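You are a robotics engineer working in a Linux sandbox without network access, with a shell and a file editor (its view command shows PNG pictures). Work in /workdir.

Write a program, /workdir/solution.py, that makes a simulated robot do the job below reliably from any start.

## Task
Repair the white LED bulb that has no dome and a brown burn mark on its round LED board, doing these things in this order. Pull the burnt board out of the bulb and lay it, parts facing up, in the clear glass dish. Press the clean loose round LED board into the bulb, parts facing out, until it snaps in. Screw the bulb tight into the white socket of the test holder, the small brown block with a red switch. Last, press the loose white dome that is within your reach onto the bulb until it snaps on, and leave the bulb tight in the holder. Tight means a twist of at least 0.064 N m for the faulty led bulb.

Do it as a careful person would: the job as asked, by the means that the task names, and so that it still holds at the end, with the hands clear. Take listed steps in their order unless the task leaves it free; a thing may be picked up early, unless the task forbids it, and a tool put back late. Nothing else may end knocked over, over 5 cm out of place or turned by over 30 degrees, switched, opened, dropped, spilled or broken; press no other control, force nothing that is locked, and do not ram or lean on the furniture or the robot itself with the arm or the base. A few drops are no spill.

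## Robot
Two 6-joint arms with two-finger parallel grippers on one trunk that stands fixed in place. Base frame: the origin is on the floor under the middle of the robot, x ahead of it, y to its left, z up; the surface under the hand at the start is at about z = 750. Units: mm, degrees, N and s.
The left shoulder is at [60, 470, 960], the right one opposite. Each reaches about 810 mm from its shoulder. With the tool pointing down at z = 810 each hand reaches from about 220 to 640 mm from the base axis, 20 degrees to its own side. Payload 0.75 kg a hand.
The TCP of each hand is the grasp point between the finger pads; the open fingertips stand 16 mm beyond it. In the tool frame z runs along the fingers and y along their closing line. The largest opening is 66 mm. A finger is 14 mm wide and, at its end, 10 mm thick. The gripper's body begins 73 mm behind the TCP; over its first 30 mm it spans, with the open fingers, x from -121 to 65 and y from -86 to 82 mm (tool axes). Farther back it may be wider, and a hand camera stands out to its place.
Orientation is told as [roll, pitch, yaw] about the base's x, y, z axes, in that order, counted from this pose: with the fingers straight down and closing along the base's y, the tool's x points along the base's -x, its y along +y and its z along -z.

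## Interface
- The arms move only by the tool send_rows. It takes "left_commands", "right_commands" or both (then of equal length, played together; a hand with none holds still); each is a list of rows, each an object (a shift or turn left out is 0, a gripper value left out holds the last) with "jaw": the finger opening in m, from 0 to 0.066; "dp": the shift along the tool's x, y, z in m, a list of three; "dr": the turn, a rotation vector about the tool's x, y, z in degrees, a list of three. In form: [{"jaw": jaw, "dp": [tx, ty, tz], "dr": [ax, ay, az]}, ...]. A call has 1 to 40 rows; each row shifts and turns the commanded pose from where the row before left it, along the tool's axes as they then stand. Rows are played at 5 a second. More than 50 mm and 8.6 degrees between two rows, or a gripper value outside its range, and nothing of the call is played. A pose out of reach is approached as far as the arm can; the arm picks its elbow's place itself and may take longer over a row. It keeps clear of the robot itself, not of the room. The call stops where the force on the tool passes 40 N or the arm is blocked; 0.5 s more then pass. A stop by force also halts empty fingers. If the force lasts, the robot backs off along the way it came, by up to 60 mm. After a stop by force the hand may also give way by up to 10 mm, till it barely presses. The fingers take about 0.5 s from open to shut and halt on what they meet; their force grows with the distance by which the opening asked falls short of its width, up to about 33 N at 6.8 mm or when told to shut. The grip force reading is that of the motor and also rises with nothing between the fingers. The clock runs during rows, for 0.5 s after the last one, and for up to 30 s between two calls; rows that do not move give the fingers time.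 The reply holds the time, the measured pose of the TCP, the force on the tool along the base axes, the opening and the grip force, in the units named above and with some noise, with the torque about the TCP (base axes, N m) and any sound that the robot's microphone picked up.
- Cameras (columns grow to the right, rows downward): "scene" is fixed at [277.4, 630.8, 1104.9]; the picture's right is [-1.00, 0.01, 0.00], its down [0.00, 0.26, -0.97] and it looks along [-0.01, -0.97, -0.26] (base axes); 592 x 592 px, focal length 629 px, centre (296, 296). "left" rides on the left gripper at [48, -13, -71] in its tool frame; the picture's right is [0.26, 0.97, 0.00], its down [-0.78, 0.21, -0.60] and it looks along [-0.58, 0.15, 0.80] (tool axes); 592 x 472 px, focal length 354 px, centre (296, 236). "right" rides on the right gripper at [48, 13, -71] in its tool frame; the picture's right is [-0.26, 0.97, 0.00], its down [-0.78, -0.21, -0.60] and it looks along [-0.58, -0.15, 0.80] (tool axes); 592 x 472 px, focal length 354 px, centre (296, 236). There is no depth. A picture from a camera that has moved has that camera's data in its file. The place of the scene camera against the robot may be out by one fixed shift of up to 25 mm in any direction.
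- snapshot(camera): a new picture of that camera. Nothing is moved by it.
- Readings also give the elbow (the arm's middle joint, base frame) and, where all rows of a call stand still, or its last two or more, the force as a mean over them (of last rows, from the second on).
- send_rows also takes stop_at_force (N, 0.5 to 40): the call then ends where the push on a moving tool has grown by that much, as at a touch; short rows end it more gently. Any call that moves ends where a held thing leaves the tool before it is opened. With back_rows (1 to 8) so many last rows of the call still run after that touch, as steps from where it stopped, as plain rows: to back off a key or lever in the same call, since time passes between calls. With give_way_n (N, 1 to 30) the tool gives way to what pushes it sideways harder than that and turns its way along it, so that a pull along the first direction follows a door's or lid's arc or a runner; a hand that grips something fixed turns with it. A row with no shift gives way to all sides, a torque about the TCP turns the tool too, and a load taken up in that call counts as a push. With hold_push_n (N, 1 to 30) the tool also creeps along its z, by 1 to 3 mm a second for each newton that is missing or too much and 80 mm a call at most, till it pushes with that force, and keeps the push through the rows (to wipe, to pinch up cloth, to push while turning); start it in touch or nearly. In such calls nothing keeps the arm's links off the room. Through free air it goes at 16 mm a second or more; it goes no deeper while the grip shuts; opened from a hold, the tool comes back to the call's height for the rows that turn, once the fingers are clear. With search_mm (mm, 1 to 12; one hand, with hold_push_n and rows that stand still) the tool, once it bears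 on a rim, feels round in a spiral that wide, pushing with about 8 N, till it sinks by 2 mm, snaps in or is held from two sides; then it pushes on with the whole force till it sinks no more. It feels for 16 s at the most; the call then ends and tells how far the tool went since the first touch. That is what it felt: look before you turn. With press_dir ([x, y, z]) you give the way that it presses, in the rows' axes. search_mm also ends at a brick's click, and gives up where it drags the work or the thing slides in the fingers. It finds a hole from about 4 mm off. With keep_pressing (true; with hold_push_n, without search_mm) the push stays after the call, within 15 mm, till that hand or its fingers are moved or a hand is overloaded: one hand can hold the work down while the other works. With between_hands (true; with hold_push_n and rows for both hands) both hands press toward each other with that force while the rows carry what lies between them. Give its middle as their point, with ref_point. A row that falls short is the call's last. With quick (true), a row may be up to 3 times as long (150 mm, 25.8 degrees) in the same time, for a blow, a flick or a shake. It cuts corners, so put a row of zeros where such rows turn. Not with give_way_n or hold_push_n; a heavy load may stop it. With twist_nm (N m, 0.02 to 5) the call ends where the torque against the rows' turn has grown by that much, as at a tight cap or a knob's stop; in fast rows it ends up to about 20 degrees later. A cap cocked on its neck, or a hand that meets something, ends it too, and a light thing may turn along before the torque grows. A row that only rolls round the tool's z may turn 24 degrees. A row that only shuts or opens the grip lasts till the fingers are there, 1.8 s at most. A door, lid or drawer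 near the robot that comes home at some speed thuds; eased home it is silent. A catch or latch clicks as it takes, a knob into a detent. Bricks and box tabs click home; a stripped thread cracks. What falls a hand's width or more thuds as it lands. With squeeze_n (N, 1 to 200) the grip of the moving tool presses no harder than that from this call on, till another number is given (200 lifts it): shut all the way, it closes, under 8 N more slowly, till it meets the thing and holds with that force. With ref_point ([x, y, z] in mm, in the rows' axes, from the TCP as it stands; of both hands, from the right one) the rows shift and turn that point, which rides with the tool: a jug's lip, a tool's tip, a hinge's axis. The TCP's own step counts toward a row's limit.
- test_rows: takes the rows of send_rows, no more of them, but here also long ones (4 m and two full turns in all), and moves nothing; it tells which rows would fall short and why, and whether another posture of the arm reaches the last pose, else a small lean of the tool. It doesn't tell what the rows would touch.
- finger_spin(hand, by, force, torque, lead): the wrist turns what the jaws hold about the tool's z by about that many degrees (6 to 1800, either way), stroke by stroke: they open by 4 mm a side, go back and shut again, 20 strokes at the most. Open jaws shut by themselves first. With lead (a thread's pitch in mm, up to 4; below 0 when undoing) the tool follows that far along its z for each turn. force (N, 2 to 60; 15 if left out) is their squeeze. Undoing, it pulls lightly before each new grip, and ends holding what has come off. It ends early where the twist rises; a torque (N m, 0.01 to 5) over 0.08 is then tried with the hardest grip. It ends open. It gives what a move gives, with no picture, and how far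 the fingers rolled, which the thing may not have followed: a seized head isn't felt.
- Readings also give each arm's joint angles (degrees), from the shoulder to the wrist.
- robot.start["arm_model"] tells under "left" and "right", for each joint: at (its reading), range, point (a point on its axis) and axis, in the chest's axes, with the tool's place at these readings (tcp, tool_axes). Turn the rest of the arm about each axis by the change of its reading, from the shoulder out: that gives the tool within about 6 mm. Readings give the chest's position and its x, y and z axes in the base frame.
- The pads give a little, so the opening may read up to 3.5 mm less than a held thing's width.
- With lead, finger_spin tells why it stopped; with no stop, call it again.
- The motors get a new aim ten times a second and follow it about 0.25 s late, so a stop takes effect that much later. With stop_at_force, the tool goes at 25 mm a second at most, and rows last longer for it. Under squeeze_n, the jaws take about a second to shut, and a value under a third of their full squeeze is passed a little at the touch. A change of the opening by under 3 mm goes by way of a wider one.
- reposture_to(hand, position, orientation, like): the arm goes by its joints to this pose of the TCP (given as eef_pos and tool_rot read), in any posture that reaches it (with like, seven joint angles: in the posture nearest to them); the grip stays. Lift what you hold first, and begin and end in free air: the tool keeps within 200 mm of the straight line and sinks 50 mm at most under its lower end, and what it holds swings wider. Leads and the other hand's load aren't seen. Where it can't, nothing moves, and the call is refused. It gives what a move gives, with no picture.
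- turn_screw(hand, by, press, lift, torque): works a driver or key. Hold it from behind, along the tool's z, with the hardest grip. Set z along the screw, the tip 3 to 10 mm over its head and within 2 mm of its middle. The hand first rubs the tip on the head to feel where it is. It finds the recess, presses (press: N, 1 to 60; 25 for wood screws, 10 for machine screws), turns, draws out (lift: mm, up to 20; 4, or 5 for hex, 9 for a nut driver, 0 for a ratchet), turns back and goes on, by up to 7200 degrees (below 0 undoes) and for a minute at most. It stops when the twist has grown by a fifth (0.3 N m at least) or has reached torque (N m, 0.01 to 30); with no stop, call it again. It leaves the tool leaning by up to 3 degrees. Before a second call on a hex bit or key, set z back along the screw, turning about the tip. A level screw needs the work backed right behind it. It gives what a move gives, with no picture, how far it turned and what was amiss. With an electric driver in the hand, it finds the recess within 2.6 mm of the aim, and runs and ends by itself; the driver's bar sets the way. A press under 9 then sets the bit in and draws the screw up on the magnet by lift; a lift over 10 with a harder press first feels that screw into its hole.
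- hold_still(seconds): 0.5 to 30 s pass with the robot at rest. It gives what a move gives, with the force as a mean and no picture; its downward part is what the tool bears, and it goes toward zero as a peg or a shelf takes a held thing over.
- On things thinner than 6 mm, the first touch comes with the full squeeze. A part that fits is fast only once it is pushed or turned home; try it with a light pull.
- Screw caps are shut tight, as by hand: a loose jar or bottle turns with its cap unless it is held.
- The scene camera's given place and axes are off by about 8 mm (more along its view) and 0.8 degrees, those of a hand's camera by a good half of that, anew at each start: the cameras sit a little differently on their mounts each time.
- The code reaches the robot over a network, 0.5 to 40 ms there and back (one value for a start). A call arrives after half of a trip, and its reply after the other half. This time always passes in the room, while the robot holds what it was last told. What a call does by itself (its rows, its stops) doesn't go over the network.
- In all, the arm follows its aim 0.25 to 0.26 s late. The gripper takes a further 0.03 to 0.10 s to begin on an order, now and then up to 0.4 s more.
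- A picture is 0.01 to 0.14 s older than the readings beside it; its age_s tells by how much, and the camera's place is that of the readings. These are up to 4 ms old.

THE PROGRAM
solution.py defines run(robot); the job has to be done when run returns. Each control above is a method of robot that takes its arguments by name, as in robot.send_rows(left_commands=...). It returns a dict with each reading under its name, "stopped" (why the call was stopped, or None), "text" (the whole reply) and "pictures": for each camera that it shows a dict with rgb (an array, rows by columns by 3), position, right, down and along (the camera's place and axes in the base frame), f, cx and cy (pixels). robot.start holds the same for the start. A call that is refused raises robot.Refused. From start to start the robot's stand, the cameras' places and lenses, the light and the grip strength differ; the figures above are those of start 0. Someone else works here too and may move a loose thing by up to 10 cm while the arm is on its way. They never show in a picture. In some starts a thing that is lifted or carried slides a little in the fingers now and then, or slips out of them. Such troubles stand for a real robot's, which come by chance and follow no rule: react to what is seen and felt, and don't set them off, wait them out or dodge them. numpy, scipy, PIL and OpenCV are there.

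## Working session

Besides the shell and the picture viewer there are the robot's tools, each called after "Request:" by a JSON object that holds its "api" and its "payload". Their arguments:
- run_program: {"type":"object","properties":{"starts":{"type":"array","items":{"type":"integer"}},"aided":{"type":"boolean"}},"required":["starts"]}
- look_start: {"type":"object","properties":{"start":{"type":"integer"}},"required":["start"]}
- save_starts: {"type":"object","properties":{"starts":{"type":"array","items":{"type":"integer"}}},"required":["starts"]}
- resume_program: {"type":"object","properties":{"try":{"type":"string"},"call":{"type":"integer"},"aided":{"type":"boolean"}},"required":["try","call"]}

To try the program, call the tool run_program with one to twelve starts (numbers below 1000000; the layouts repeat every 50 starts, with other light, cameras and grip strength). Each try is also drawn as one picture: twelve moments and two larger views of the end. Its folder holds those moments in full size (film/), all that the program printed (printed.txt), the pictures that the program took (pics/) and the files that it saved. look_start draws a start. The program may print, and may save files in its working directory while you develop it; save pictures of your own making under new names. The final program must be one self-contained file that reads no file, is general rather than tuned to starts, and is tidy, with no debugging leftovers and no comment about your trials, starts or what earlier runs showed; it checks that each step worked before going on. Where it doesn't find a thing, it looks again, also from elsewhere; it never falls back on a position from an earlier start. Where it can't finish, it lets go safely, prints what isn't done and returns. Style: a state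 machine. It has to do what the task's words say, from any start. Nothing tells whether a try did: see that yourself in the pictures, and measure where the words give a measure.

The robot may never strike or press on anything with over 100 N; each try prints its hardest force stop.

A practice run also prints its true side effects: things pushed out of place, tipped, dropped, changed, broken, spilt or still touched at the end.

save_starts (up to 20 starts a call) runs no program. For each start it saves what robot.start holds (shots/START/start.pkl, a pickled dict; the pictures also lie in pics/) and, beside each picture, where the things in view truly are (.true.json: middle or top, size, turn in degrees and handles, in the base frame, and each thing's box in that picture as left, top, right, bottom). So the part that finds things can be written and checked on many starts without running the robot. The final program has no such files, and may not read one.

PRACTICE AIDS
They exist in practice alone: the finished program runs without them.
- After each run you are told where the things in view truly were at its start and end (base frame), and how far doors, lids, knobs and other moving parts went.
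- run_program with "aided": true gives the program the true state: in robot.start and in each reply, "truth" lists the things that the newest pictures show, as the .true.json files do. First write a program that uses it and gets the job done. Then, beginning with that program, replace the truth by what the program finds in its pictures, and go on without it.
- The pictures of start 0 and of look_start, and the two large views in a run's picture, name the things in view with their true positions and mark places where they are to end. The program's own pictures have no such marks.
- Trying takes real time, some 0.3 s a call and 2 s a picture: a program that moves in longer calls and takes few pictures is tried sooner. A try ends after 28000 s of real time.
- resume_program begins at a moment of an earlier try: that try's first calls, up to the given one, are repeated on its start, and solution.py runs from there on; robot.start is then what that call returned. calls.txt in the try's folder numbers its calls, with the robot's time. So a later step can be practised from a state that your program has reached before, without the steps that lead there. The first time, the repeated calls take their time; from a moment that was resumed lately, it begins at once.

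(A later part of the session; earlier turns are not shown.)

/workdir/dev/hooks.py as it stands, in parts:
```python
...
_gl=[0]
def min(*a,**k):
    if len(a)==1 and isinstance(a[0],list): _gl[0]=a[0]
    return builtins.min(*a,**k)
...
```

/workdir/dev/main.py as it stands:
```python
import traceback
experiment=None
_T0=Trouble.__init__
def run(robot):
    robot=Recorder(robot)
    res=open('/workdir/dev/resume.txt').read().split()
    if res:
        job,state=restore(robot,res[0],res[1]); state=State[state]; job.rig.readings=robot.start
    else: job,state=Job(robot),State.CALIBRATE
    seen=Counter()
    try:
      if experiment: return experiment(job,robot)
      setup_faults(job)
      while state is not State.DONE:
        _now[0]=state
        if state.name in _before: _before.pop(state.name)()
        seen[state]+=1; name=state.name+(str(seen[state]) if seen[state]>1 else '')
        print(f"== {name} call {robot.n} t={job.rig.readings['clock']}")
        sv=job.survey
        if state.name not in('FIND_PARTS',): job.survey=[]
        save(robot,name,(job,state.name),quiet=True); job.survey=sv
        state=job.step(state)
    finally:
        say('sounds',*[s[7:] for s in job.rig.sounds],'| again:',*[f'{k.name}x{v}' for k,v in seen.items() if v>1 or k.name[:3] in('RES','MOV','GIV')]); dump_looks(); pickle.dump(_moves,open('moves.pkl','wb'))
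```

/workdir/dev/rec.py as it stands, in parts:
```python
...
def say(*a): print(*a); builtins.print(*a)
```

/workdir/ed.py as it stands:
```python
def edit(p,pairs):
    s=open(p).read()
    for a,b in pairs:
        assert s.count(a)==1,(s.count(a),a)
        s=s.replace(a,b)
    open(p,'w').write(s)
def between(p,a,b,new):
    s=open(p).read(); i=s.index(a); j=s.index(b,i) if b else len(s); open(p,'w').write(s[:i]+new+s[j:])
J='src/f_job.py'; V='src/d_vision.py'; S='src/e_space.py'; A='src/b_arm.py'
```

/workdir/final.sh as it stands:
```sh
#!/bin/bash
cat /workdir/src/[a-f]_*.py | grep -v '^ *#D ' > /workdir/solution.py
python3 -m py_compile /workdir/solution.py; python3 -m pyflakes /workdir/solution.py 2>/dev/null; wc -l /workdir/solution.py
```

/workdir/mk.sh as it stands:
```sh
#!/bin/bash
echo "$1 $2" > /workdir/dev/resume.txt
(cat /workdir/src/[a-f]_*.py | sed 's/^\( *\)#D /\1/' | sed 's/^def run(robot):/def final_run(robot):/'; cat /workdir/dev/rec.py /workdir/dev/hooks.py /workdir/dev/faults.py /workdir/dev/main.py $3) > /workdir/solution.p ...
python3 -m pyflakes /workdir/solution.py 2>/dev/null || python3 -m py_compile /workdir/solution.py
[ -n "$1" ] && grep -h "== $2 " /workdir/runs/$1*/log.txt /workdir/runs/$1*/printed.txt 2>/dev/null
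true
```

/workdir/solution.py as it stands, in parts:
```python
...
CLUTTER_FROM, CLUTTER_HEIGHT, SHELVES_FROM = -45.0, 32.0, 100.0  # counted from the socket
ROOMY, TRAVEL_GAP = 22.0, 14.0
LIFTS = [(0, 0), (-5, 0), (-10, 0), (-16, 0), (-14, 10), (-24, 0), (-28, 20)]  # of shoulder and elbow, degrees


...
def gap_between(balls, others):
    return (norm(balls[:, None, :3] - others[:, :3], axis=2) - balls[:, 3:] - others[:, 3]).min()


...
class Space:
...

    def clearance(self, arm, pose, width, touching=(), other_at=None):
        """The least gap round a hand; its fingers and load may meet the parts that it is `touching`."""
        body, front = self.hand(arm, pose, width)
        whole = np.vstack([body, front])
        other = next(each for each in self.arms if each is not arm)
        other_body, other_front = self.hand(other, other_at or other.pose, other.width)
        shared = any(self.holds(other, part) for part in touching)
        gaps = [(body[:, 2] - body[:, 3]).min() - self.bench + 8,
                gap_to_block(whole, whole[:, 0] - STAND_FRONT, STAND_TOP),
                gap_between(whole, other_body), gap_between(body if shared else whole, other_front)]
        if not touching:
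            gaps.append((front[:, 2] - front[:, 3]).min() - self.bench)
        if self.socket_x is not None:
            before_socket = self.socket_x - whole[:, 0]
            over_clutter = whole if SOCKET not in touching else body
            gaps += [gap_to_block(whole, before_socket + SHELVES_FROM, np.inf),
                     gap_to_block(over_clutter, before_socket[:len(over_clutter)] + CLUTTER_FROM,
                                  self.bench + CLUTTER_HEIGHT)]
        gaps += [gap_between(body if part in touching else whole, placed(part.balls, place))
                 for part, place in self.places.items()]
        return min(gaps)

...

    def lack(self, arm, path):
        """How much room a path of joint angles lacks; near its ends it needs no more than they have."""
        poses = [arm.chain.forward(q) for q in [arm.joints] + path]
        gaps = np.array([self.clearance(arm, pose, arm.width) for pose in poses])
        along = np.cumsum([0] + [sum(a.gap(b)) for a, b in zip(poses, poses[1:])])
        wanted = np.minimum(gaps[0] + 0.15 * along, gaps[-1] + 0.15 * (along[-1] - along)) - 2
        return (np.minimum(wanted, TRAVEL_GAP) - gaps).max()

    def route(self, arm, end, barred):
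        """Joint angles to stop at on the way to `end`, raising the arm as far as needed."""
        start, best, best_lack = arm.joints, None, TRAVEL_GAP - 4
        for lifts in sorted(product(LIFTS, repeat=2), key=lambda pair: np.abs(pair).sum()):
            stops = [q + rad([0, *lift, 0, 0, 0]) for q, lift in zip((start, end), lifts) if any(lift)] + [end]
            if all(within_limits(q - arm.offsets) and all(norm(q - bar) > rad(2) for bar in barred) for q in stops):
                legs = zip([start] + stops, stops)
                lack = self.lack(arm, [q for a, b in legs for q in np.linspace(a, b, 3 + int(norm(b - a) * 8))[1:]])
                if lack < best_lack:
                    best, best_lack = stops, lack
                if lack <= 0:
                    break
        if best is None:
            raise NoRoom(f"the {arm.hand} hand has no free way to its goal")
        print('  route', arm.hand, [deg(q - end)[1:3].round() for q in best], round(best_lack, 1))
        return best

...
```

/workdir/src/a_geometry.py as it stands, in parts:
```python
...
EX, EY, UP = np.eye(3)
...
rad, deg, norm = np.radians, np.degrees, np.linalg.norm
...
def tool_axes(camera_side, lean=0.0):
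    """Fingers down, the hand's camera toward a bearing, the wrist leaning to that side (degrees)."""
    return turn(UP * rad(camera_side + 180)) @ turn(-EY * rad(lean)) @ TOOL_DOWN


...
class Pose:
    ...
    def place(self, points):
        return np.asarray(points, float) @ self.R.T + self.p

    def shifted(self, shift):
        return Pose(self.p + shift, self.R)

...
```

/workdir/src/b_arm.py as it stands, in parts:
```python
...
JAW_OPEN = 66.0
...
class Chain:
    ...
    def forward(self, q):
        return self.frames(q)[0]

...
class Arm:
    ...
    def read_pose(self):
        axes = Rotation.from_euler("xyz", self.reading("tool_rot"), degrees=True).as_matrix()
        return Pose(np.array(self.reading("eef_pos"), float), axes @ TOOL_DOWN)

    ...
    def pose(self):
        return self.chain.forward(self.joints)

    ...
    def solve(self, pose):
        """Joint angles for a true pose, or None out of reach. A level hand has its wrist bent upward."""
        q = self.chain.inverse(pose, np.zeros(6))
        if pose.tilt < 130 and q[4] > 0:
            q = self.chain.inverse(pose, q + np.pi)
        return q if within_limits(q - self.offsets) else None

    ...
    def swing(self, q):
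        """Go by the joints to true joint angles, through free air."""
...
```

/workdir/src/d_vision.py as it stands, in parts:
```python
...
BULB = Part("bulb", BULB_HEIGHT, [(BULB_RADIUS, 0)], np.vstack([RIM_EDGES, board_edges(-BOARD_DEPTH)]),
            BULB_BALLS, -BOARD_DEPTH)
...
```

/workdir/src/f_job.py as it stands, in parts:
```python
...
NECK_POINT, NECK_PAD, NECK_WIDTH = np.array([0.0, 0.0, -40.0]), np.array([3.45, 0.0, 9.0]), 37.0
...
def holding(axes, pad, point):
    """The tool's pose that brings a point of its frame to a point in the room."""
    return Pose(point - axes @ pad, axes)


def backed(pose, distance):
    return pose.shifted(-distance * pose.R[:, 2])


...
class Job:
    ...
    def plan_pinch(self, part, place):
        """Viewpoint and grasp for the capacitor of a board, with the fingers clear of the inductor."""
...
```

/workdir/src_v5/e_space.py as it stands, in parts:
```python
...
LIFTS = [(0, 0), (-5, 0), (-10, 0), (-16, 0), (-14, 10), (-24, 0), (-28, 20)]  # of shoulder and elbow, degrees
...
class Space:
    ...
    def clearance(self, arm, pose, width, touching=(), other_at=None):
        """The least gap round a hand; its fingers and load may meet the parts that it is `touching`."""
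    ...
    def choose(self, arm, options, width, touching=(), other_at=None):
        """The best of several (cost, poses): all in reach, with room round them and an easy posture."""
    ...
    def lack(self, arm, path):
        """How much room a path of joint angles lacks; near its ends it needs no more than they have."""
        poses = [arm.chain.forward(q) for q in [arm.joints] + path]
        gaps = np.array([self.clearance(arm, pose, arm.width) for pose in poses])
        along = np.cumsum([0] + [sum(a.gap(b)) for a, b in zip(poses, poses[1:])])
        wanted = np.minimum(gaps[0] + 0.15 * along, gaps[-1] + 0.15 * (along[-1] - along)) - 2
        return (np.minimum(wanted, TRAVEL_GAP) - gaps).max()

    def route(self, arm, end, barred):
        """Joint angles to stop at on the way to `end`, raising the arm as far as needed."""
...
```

Request:
{"api": "run_program", "payload": {"starts": [651224,762306], "aided": true}}

```text
start 651224: the program ran to its end; ended at 88 s after 94 calls; force stops 0; side effects: bulb is still touched; picture: runs/072_start651224/film.png
truly, at the start (base frame, mm): faulty led bulb middle [320.0, -50.0, 786.0], turned -90.0 degrees; faulty led board middle [320.0, -50.0, 827.0], turned -90.0 degrees; glass dish middle [320.0, -250.0, 763.0], turned -90.0 degrees; bulb test holder middle [497.0, 119.0, 775.0], turned -90.0 degrees; bulb diffuser middle [310.0, 70.0, 768.0], turned -90.0 degrees; bulb test switch middle [496.0, 86.0, 778.0], turned to -12.0 degrees (shut -12.0, open 12.0); bulb test holder cord middle [491.0, 229.0, 767.0]; hot air wand middle [574.0, 160.0, 780.0], turned 90.0 degrees; bulb test holder plug middle [515.0, 302.0, 781.0], turned 0.0 degrees; new led board middle [300.0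, -150.0, 757.0], turned -90.0 degrees; green hook clip middle [489.0, -95.0, 753.0], turned 99.0 degrees; usb lead socket middle [527.0, -76.0, 754.0], turned 95.0 degrees; yellow hook clip middle [501.0, -93.0, 753.0], turned 96.0 degrees; black crocodile clip middle [473.0, -139.0, 754.0], turned 176.0 degrees; red hook clip middle [515.0, -104.0, 753.0], turned 103.0 degrees; red lead plug middle [537.0, -105.0, 754.0], turned 104.0 degrees
truly, at the end (base frame, mm): faulty led bulb middle [319.0, -51.0, 789.0], turned -87.0 degrees; faulty led board middle [320.0, -52.0, 829.0], turned -87.0 degrees; glass dish middle [320.0, -250.0, 763.0], turned -90.0 degrees; bulb test holder middle [497.0, 119.0, 775.0], turned -90.0 degrees; new led board middle [300.0, -150.0, 757.0], turned -90.0 degrees; bulb diffuser middle [310.0, 70.0, 768.0], turned -90.0 degrees; green hook clip middle [489.0, -95.0, 753.0], turned 99.0 degrees; black crocodile clip middle [473.0, -139.0, 754.0], turned 176.0 degrees; yellow hook clip middle [501.0, -93.0, 753.0], turned 96.0 degrees; usb lead socket middle [527.0, -76.0, 754.0], turned 95.0 degrees; red hook clip middle [515.0, -104.0, 753.0], turned 103.0 degrees; bulb test switch middle [496.0, 86.0, 778.0], turned to -12.0 degrees (shut -12.0, open 12.0); red lead plug middle [537.0, -105.0, 754.0], turned 104.0 degrees; hot air hose middle [636.0, -91.0, 765.0]; hot air wand middle [574.0, 160.0, 780.0], turned 90.0 degrees; green hook clip lead middle [571.0, -250.0, 752.0]
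truly, parts that move: bulb test switch turns from -12 (shut) to 12 (open) degrees: -12 at the start, -12 to -12 on the way, -12 at the end
swing right [ 22. -11. 113.  -1.  79.  22.] to [ 46.  33.  90.  31.  49. -80.] [327. -89. 874.]
swing left [-22. -10. 112.  -0.  78. -22.] to [-22. -20. 112.  -0.  78. -22.] [ 272.  383. 1042.]
swing left [-22. -20. 112.   0.  78. -22.] to [-40.  52.  70. 102. -67. -53.] [357. -17. 911.]
swing left [-40.  52.  70. 102. -66. -52.] to [-40.  62.  70. 102. -67. -53.] [344.  -8. 821.]
sounds | again:

start 762306: the program ran to its end; ended at 88 s after 92 calls; force stops 0; side effects: bulb is still touched; picture: runs/072_start762306/film.png
truly, at the start (base frame, mm): faulty led bulb middle [320.0, -50.0, 786.0], turned -90.0 degrees; faulty led board middle [320.0, -50.0, 827.0], turned -90.0 degrees; glass dish middle [320.0, -250.0, 763.0], turned -90.0 degrees; bulb test holder middle [497.0, 119.0, 775.0], turned -90.0 degrees; new led board middle [300.0, -150.0, 757.0], turned -90.0 degrees; bulb diffuser middle [310.0, 70.0, 768.0], turned -90.0 degrees; black crocodile clip middle [473.0, -139.0, 754.0], turned 176.0 degrees; green hook clip middle [489.0, -95.0, 753.0], turned 99.0 degrees; bulb test switch middle [496.0, 86.0, 778.0], turned to -12.0 degrees (shut -12.0, open 12.0); yellow hook clip middle [501.0, -93.0, 753.0], turned 96.0 degrees; red hook clip middle [515.0, -104.0, 753.0], turned 103.0 degrees; red lead plug middle [537.0, -105.0, 754.0], turned 104.0 degrees; usb lead socket middle [527.0, -76.0, 754.0], turned 95.0 degrees; green hook clip lead middle [571.0, -250.0, 752.0]; yellow hook clip lead middle [575.0, -247.0, 752.0]; red hook clip lead middle [584.0, -250.0, 752.0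]
truly, at the end (base frame, mm): faulty led bulb middle [317.0, -50.0, 790.0], turned -84.0 degrees; faulty led board middle [318.0, -53.0, 830.0], turned -84.0 degrees; glass dish middle [320.0, -250.0, 763.0], turned -90.0 degrees; bulb test holder middle [497.0, 119.0, 775.0], turned -90.0 degrees; bulb diffuser middle [310.0, 70.0, 768.0], turned -90.0 degrees; green hook clip middle [489.0, -95.0, 753.0], turned 99.0 degrees; black crocodile clip middle [473.0, -139.0, 754.0], turned 176.0 degrees; yellow hook clip middle [501.0, -93.0, 753.0], turned 96.0 degrees; usb lead socket middle [527.0, -76.0, 754.0], turned 95.0 degrees; red hook clip middle [515.0, -104.0, 753.0], turned 103.0 degrees; bulb test switch middle [496.0, 86.0, 778.0], turned to -12.0 degrees (shut -12.0, open 12.0); red lead plug middle [537.0, -105.0, 754.0], turned 104.0 degrees; hot air wand middle [574.0, 160.0, 780.0], turned 90.0 degrees; hot air hose middle [636.0, -91.0, 765.0]; green hook clip lead middle [571.0, -250.0, 752.0]; bulb test holder cord middle [491.0, 229.0, 767.0]
truly, parts that move: bulb test switch turns from -12 (shut) to 12 (open) degrees: -12 at the start, -12 to -12 on the way, -12 at the end
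swing right [ 21. -12. 113.   3.  78.  25.] to [ 46.  33.  88.  30.  49. -78.] [329. -83. 878.]
swing left [-22. -11. 113.  -0.  78. -22.] to [-40.  46.  70. 102. -67. -52.] [362. -14. 968.]
swing left [-40.  46.  70. 102. -67. -53.] to [-40.  62.  70. 102. -67. -52.] [347.  -4. 823.]
sounds | again:
```

```bash
cd /workdir && cat > dev/x3.py <<'EOF'
def experiment(job, robot):
    left,right=job.left,job.right
    for a in (left,right): a.command=a.read_pose(); say(a.hand,deg(a.joints).round(),a.pose.p.round())
    job.space.clearance(left,left.pose,66); say('gaps now',np.array(_gl[0]))
    bulb=job.places[BULB]; pinch=job.plan_pinch(BULB,bulb)[1]
    options = []
    for side, lean in product(range(30, 220, 6), (66, 58, 50)):
        grasp = holding(tool_axes(side, lean), NECK_PAD, bulb.place(NECK_POINT))
        options.append((abs(side - 120) / 20 + abs(lean - 66) / 2,[grasp, backed(grasp, 25), backed(grasp, 50).shifted(UP * 10)]))
    grasp, _, standoff = job.space.choose(left, options, JAW_OPEN, (BULB,), pinch)
    end=left.solve(standoff); say('end',deg(end).round())
    job.space.clearance(left,standoff,66); say('gaps end',np.array(_gl[0]))
    say('route',[deg(q).round() for q in job.space.route(left,end,[])])
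    try: left.swing(end); say('went')
    except Refused as e: say(e)
EOF
./mk.sh 072_start651224 HOLD_BULB dev/x3.py
```

```text
== HOLD_BULB call 70
```

Request:
{"api": "resume_program", "payload": {"try": "runs/071_start651224", "call": 76}}

```text
start 651224: the program ran to its end; ended at 79 s after 1 calls; force stops 0; side effects: none; picture: runs/073_start651224/film.png
truly, at the start (base frame, mm): faulty led bulb middle [320.0, -50.0, 786.0], turned -90.0 degrees; faulty led board middle [320.0, -50.0, 827.0], turned -90.0 degrees; glass dish middle [320.0, -250.0, 763.0], turned -90.0 degrees; bulb test holder middle [497.0, 119.0, 775.0], turned -90.0 degrees; bulb diffuser middle [310.0, 70.0, 768.0], turned -90.0 degrees; bulb test switch middle [496.0, 86.0, 778.0], turned to -12.0 degrees (shut -12.0, open 12.0); bulb test holder cord middle [491.0, 229.0, 767.0]; hot air wand middle [574.0, 160.0, 780.0], turned 90.0 degrees; bulb test holder plug middle [515.0, 302.0, 781.0], turned 0.0 degrees; new led board middle [300.0, -150.0, 757.0], turned -90.0 degrees; green hook clip middle [489.0, -95.0, 753.0], turned 99.0 degrees; usb lead socket middle [527.0, -76.0, 754.0], turned 95.0 degrees; yellow hook clip middle [501.0, -93.0, 753.0], turned 96.0 degrees; black crocodile clip middle [473.0, -139.0, 754.0], turned 176.0 degrees; red hook clip middle [515.0, -104.0, 753.0], turned 103.0 degrees; red lead plug middle [537.0, -105.0, 754.0], turned 104.0 degrees
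truly, at the end (base frame, mm): faulty led bulb middle [320.0, -50.0, 786.0], turned -90.0 degrees; faulty led board middle [320.0, -50.0, 827.0], turned -90.0 degrees; glass dish middle [320.0, -250.0, 763.0], turned -90.0 degrees; bulb test holder middle [497.0, 119.0, 775.0], turned -90.0 degrees; bulb diffuser middle [310.0, 70.0, 768.0], turned -90.0 degrees; new led board middle [300.0, -150.0, 757.0], turned -90.0 degrees; bulb test switch middle [496.0, 86.0, 778.0], turned to -12.0 degrees (shut -12.0, open 12.0); green hook clip middle [489.0, -95.0, 753.0], turned 99.0 degrees; yellow hook clip middle [501.0, -93.0, 753.0], turned 96.0 degrees; black crocodile clip middle [473.0, -139.0, 754.0], turned 176.0 degrees; usb lead socket middle [527.0, -76.0, 754.0], turned 95.0 degrees; red hook clip middle [515.0, -104.0, 753.0], turned 103.0 degrees; red lead plug middle [537.0, -105.0, 754.0], turned 104.0 degrees; hot air wand middle [574.0, 160.0, 780.0], turned 90.0 degrees; bulb test holder cord middle [491.0, 229.0, 767.0]; hot air hose middle [636.0, -91.0, 765.0]
truly, parts that move: bulb test switch turns from -12 (shut) to 12 (open) degrees: -12 at the start, -12 to -12 on the way, -12 at the end
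left [-40.  46.  70. 102. -66. -53.] [359. -19. 967.]
right [ 46.  33.  89.  31.  49. -80.] [327. -86. 874.]
gaps now [191.7 169.5  33.4  33.5 193.7 121.2 161.6 173.2 109.2 159.6 221.5 258.9]
end [-40.  66.  62. 107. -73. -56.]
gaps end [ 51.7 119.   63.7  51.3  57.3  97.9  40.3  57.1  19.8  33.  119.  176.3]
route [array([-40.,  66.,  62., 107., -73., -56.])]
went
sounds | again:
```

```bash
cd /workdir && cat > dev/x3.py <<'EOF'
def experiment(job, robot):
    left,right=job.left,job.right
    for a in (left,right): a.command=a.read_pose(); say(a.hand,deg(a.joints).round(1),a.pose.p.round())
    top=left.joints
    for d in range(0,17,2):
        job.space.clearance(left,left.chain.forward(top+rad([0,d,0,0,0,0])),66); say(d,np.array(_gl[0])[2:4])
    for d in (16,15,17,14,12,10,8,5,16):
        try: left.swing(top+rad([0,d,0,0,0,0])); say(d,'went'); left.swing(top)
        except Refused as e: say(d,e)
EOF
./mk.sh 072_start651224 HOLD_BULB dev/x3.py
```

```text
== HOLD_BULB call 70
```

Request:
{"api": "resume_program", "payload": {"try": "runs/071_start651224", "call": 76}}

```text
start 651224: the program ran to its end; ended at 88 s after 15 calls; force stops 0; side effects: none; picture: runs/074_start651224/film.png
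truly, at the start (base frame, mm): faulty led bulb middle [320.0, -50.0, 786.0], turned -90.0 degrees; faulty led board middle [320.0, -50.0, 827.0], turned -90.0 degrees; glass dish middle [320.0, -250.0, 763.0], turned -90.0 degrees; bulb test holder middle [497.0, 119.0, 775.0], turned -90.0 degrees; bulb diffuser middle [310.0, 70.0, 768.0], turned -90.0 degrees; bulb test switch middle [496.0, 86.0, 778.0], turned to -12.0 degrees (shut -12.0, open 12.0); bulb test holder cord middle [491.0, 229.0, 767.0]; hot air wand middle [574.0, 160.0, 780.0], turned 90.0 degrees; bulb test holder plug middle [515.0, 302.0, 781.0], turned 0.0 degrees; new led board middle [300.0, -150.0, 757.0], turned -90.0 degrees; green hook clip middle [489.0, -95.0, 753.0], turned 99.0 degrees; usb lead socket middle [527.0, -76.0, 754.0], turned 95.0 degrees; yellow hook clip middle [501.0, -93.0, 753.0], turned 96.0 degrees; black crocodile clip middle [473.0, -139.0, 754.0], turned 176.0 degrees; red hook clip middle [515.0, -104.0, 753.0], turned 103.0 degrees; red lead plug middle [537.0, -105.0, 754.0], turned 104.0 degrees
truly, at the end (base frame, mm): faulty led bulb middle [320.0, -50.0, 786.0], turned -90.0 degrees; faulty led board middle [320.0, -50.0, 827.0], turned -90.0 degrees; glass dish middle [320.0, -250.0, 763.0], turned -90.0 degrees; bulb test holder middle [497.0, 119.0, 775.0], turned -90.0 degrees; new led board middle [300.0, -150.0, 757.0], turned -90.0 degrees; bulb diffuser middle [310.0, 70.0, 768.0], turned -90.0 degrees; black crocodile clip middle [473.0, -139.0, 754.0], turned 176.0 degrees; green hook clip middle [489.0, -95.0, 753.0], turned 99.0 degrees; yellow hook clip middle [501.0, -93.0, 753.0], turned 96.0 degrees; red hook clip middle [515.0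, -104.0, 753.0], turned 103.0 degrees; usb lead socket middle [527.0, -76.0, 754.0], turned 95.0 degrees; red lead plug middle [537.0, -105.0, 754.0], turned 104.0 degrees; bulb test switch middle [496.0, 86.0, 778.0], turned to -12.0 degrees (shut -12.0, open 12.0); green hook clip lead middle [571.0, -250.0, 752.0]; yellow hook clip lead middle [575.0, -247.0, 752.0]; hot air hose middle [636.0, -91.0, 765.0]
truly, parts that move: bulb test switch turns from -12 (shut) to 12 (open) degrees: -12 at the start, -12 to -12 on the way, -12 at the end
left [-40.3  46.4  70.4 101.7 -66.3 -52.9] [359. -19. 967.]
right [ 45.7  33.3  89.2  30.5  49.1 -80.3] [327. -86. 874.]
0 [33.4 33.5]
2 [32.  21.6]
4 [37.6 16.9]
6 [48.7 21.9]
8 [47.7 24.4]
10 [47.6 27.9]
12 [50.7 31.9]
14 [57.  43.1]
16 [65.5 58.4]
16 reposture_to was refused: it found no way there; nothing moved
15 reposture_to was refused: it found no way there; nothing moved
17 went
17 reposture_to was refused: it found no way there; nothing moved
14 went
12 went
10 went
8 went
5 went
16 reposture_to was refused: it found no way there; nothing moved
sounds | again:
```

```bash
cd /workdir && cat > dev/x3.py <<'EOF'
def experiment(job, robot):
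    left,right,sp=job.left,job.right,job.space
    for a in (left,right): a.command=a.read_pose()
    start,end=left.joints,rad([-40.3,62.4,70.4,101.7,-66.3,-52.9])
    for lifts in sorted(product(LIFTS[:3], LIFTS), key=lambda pair: np.abs(pair).sum()):
        stops = [q + rad([0, *lift, 0, 0, 0]) for q, lift in zip((start, end), lifts) if any(lift)] + [end]
        legs = zip([start] + stops, stops)
        path=[q for a, b in legs for q in np.linspace(a, b, 3 + int(norm(b - a) * 8))[1:]]
        h=[]
        for q in path: sp.clearance(left,left.chain.forward(q),66); h.append(builtins.min(_gl[0][2:4]))
        say(lifts,round(sp.lack(left,path)),round(builtins.min(h)))
EOF
./mk.sh 072_start651224 HOLD_BULB dev/x3.py
```

```text
== HOLD_BULB call 70
```

Request:
{"api": "resume_program", "payload": {"try": "runs/071_start651224", "call": 74}}

```text
start 651224: the program ran to its end; ended at 73 s after 0 calls; force stops 0; side effects: none; picture: runs/075_start651224/film.png
truly, at the start (base frame, mm): faulty led bulb middle [320.0, -50.0, 786.0], turned -90.0 degrees; faulty led board middle [320.0, -50.0, 827.0], turned -90.0 degrees; glass dish middle [320.0, -250.0, 763.0], turned -90.0 degrees; bulb test holder middle [497.0, 119.0, 775.0], turned -90.0 degrees; bulb diffuser middle [310.0, 70.0, 768.0], turned -90.0 degrees; bulb test switch middle [496.0, 86.0, 778.0], turned to -12.0 degrees (shut -12.0, open 12.0); bulb test holder cord middle [491.0, 229.0, 767.0]; hot air wand middle [574.0, 160.0, 780.0], turned 90.0 degrees; bulb test holder plug middle [515.0, 302.0, 781.0], turned 0.0 degrees; new led board middle [300.0, -150.0, 757.0], turned -90.0 degrees; green hook clip middle [489.0, -95.0, 753.0], turned 99.0 degrees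; usb lead socket middle [527.0, -76.0, 754.0], turned 95.0 degrees; yellow hook clip middle [501.0, -93.0, 753.0], turned 96.0 degrees; black crocodile clip middle [473.0, -139.0, 754.0], turned 176.0 degrees; red hook clip middle [515.0, -104.0, 753.0], turned 103.0 degrees; red lead plug middle [537.0, -105.0, 754.0], turned 104.0 degrees
truly, at the end (base frame, mm): faulty led bulb middle [320.0, -50.0, 786.0], turned -90.0 degrees; faulty led board middle [320.0, -50.0, 827.0], turned -90.0 degrees; glass dish middle [320.0, -250.0, 763.0], turned -90.0 degrees; bulb test holder middle [497.0, 119.0, 775.0], turned -90.0 degrees; new led board middle [300.0, -150.0, 757.0], turned -90.0 degrees; bulb diffuser middle [310.0, 70.0, 768.0], turned -90.0 degrees; black crocodile clip middle [473.0, -139.0, 754.0], turned 176.0 degrees; green hook clip middle [489.0, -95.0, 753.0], turned 99.0 degrees; yellow hook clip middle [501.0, -93.0, 753.0], turned 96.0 degrees; red hook clip middle [515.0, -104.0, 753.0], turned 103.0 degrees; usb lead socket middle [527.0, -76.0, 754.0], turned 95.0 degrees; red lead plug middle [537.0, -105.0, 754.0], turned 104.0 degrees; bulb test switch middle [496.0, 86.0, 778.0], turned to -12.0 degrees (shut -12.0, open 12.0); green hook clip lead middle [571.0, -250.0, 752.0]; yellow hook clip lead middle [575.0, -247.0, 752.0]; hot air hose middle [636.0, -91.0, 765.0]
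truly, parts that move: bulb test switch turns from -12 (shut) to 12 (open) degrees: -12 at the start, -12 to -12 on the way, -12 at the end
((0, 0), (0, 0)) 10 55
((0, 0), (-5, 0)) 8 30
((-5, 0), (0, 0)) 9 54
((0, 0), (-10, 0)) 5 23
((-5, 0), (-5, 0)) 6 30
((-10, 0), (0, 0)) 7 53
((-5, 0), (-10, 0)) 2 23
((-10, 0), (-5, 0)) 3 30
((0, 0), (-16, 0)) 0 18
((-10, 0), (-10, 0)) -2 23
((-5, 0), (-16, 0)) -4 18
((0, 0), (-14, 10)) -6 40
((0, 0), (-24, 0)) 9 5
((-10, 0), (-16, 0)) -4 18
((-5, 0), (-14, 10)) -6 40
((-5, 0), (-24, 0)) 9 5
((-10, 0), (-14, 10)) -6 40
((-10, 0), (-24, 0)) 9 5
((0, 0), (-28, 20)) -6 37
((-5, 0), (-28, 20)) -6 36
((-10, 0), (-28, 20)) -6 35
sounds | again:
```

```bash
cd /workdir && cat > /tmp/t3.py <<'EOF'
from ed import *
edit(S,[("ROOMY, TRAVEL_GAP = 22.0, 14.0\n","ROOMY, TRAVEL_GAP = 22.0, 14.0\nWIDE_BERTH = 18.0  # preferred on top of that between the hands, since the robot refuses a close pass\n"),
("def clearance(self, arm, pose, width, touching=(), other_at=None):","def clearance(self, arm, pose, width, touching=(), other_at=None, berth=0.0):"),
("gap_between(whole, other_body), gap_between(body if shared else whole, other_front)]",
 "gap_between(whole, other_body) - berth, gap_between(body if shared else whole, other_front) - berth]"),
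("def lack(self, arm, path):","def lack(self, arm, path, berth=0.0):"),
("gaps = np.array([self.clearance(arm, pose, arm.width) for pose in poses])","gaps = np.array([self.clearance(arm, pose, arm.width, berth=berth) for pose in poses])"),
("""                lack = self.lack(arm, [q for a, b in legs for q in np.linspace(a, b, 3 + int(norm(b - a) * 8))[1:]])
""","""                path = [q for a, b in legs for q in np.linspace(a, b, 3 + int(norm(b - a) * 8))[1:]]
                lack = max(self.lack(arm, path), self.lack(arm, path, WIDE_BERTH) / 4)
""")])
EOF
PYTHONPATH=. python /tmp/t3.py; ./final.sh; awk 'length>120{print FILENAME": "FNR": "length}' solution.py; diff solution_v2.py solution.py
```

```text
1788 /workdir/solution.py
972a973
> WIDE_BERTH = 18.0  # preferred on top of that between the hands, since the robot refuses a close pass
1017c1018
<     def clearance(self, arm, pose, width, touching=(), other_at=None):
---
>     def clearance(self, arm, pose, width, touching=(), other_at=None, berth=0.0):
1026c1027
<                 gap_between(whole, other_body), gap_between(body if shared else whole, other_front)]
---
>                 gap_between(whole, other_body) - berth, gap_between(body if shared else whole, other_front) - berth]
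1056c1057
<     def lack(self, arm, path):
---
>     def lack(self, arm, path, berth=0.0):
1059c1060
<         gaps = np.array([self.clearance(arm, pose, arm.width) for pose in poses])
---
>         gaps = np.array([self.clearance(arm, pose, arm.width, berth=berth) for pose in poses])
1071c1072,1073
<                 lack = self.lack(arm, [q for a, b in legs for q in np.linspace(a, b, 3 + int(norm(b - a) * 8))[1:]])
---
>                 path = [q for a, b in legs for q in np.linspace(a, b, 3 + int(norm(b - a) * 8))[1:]]
>                 lack = max(self.lack(arm, path), self.lack(arm, path, WIDE_BERTH) / 4)
```

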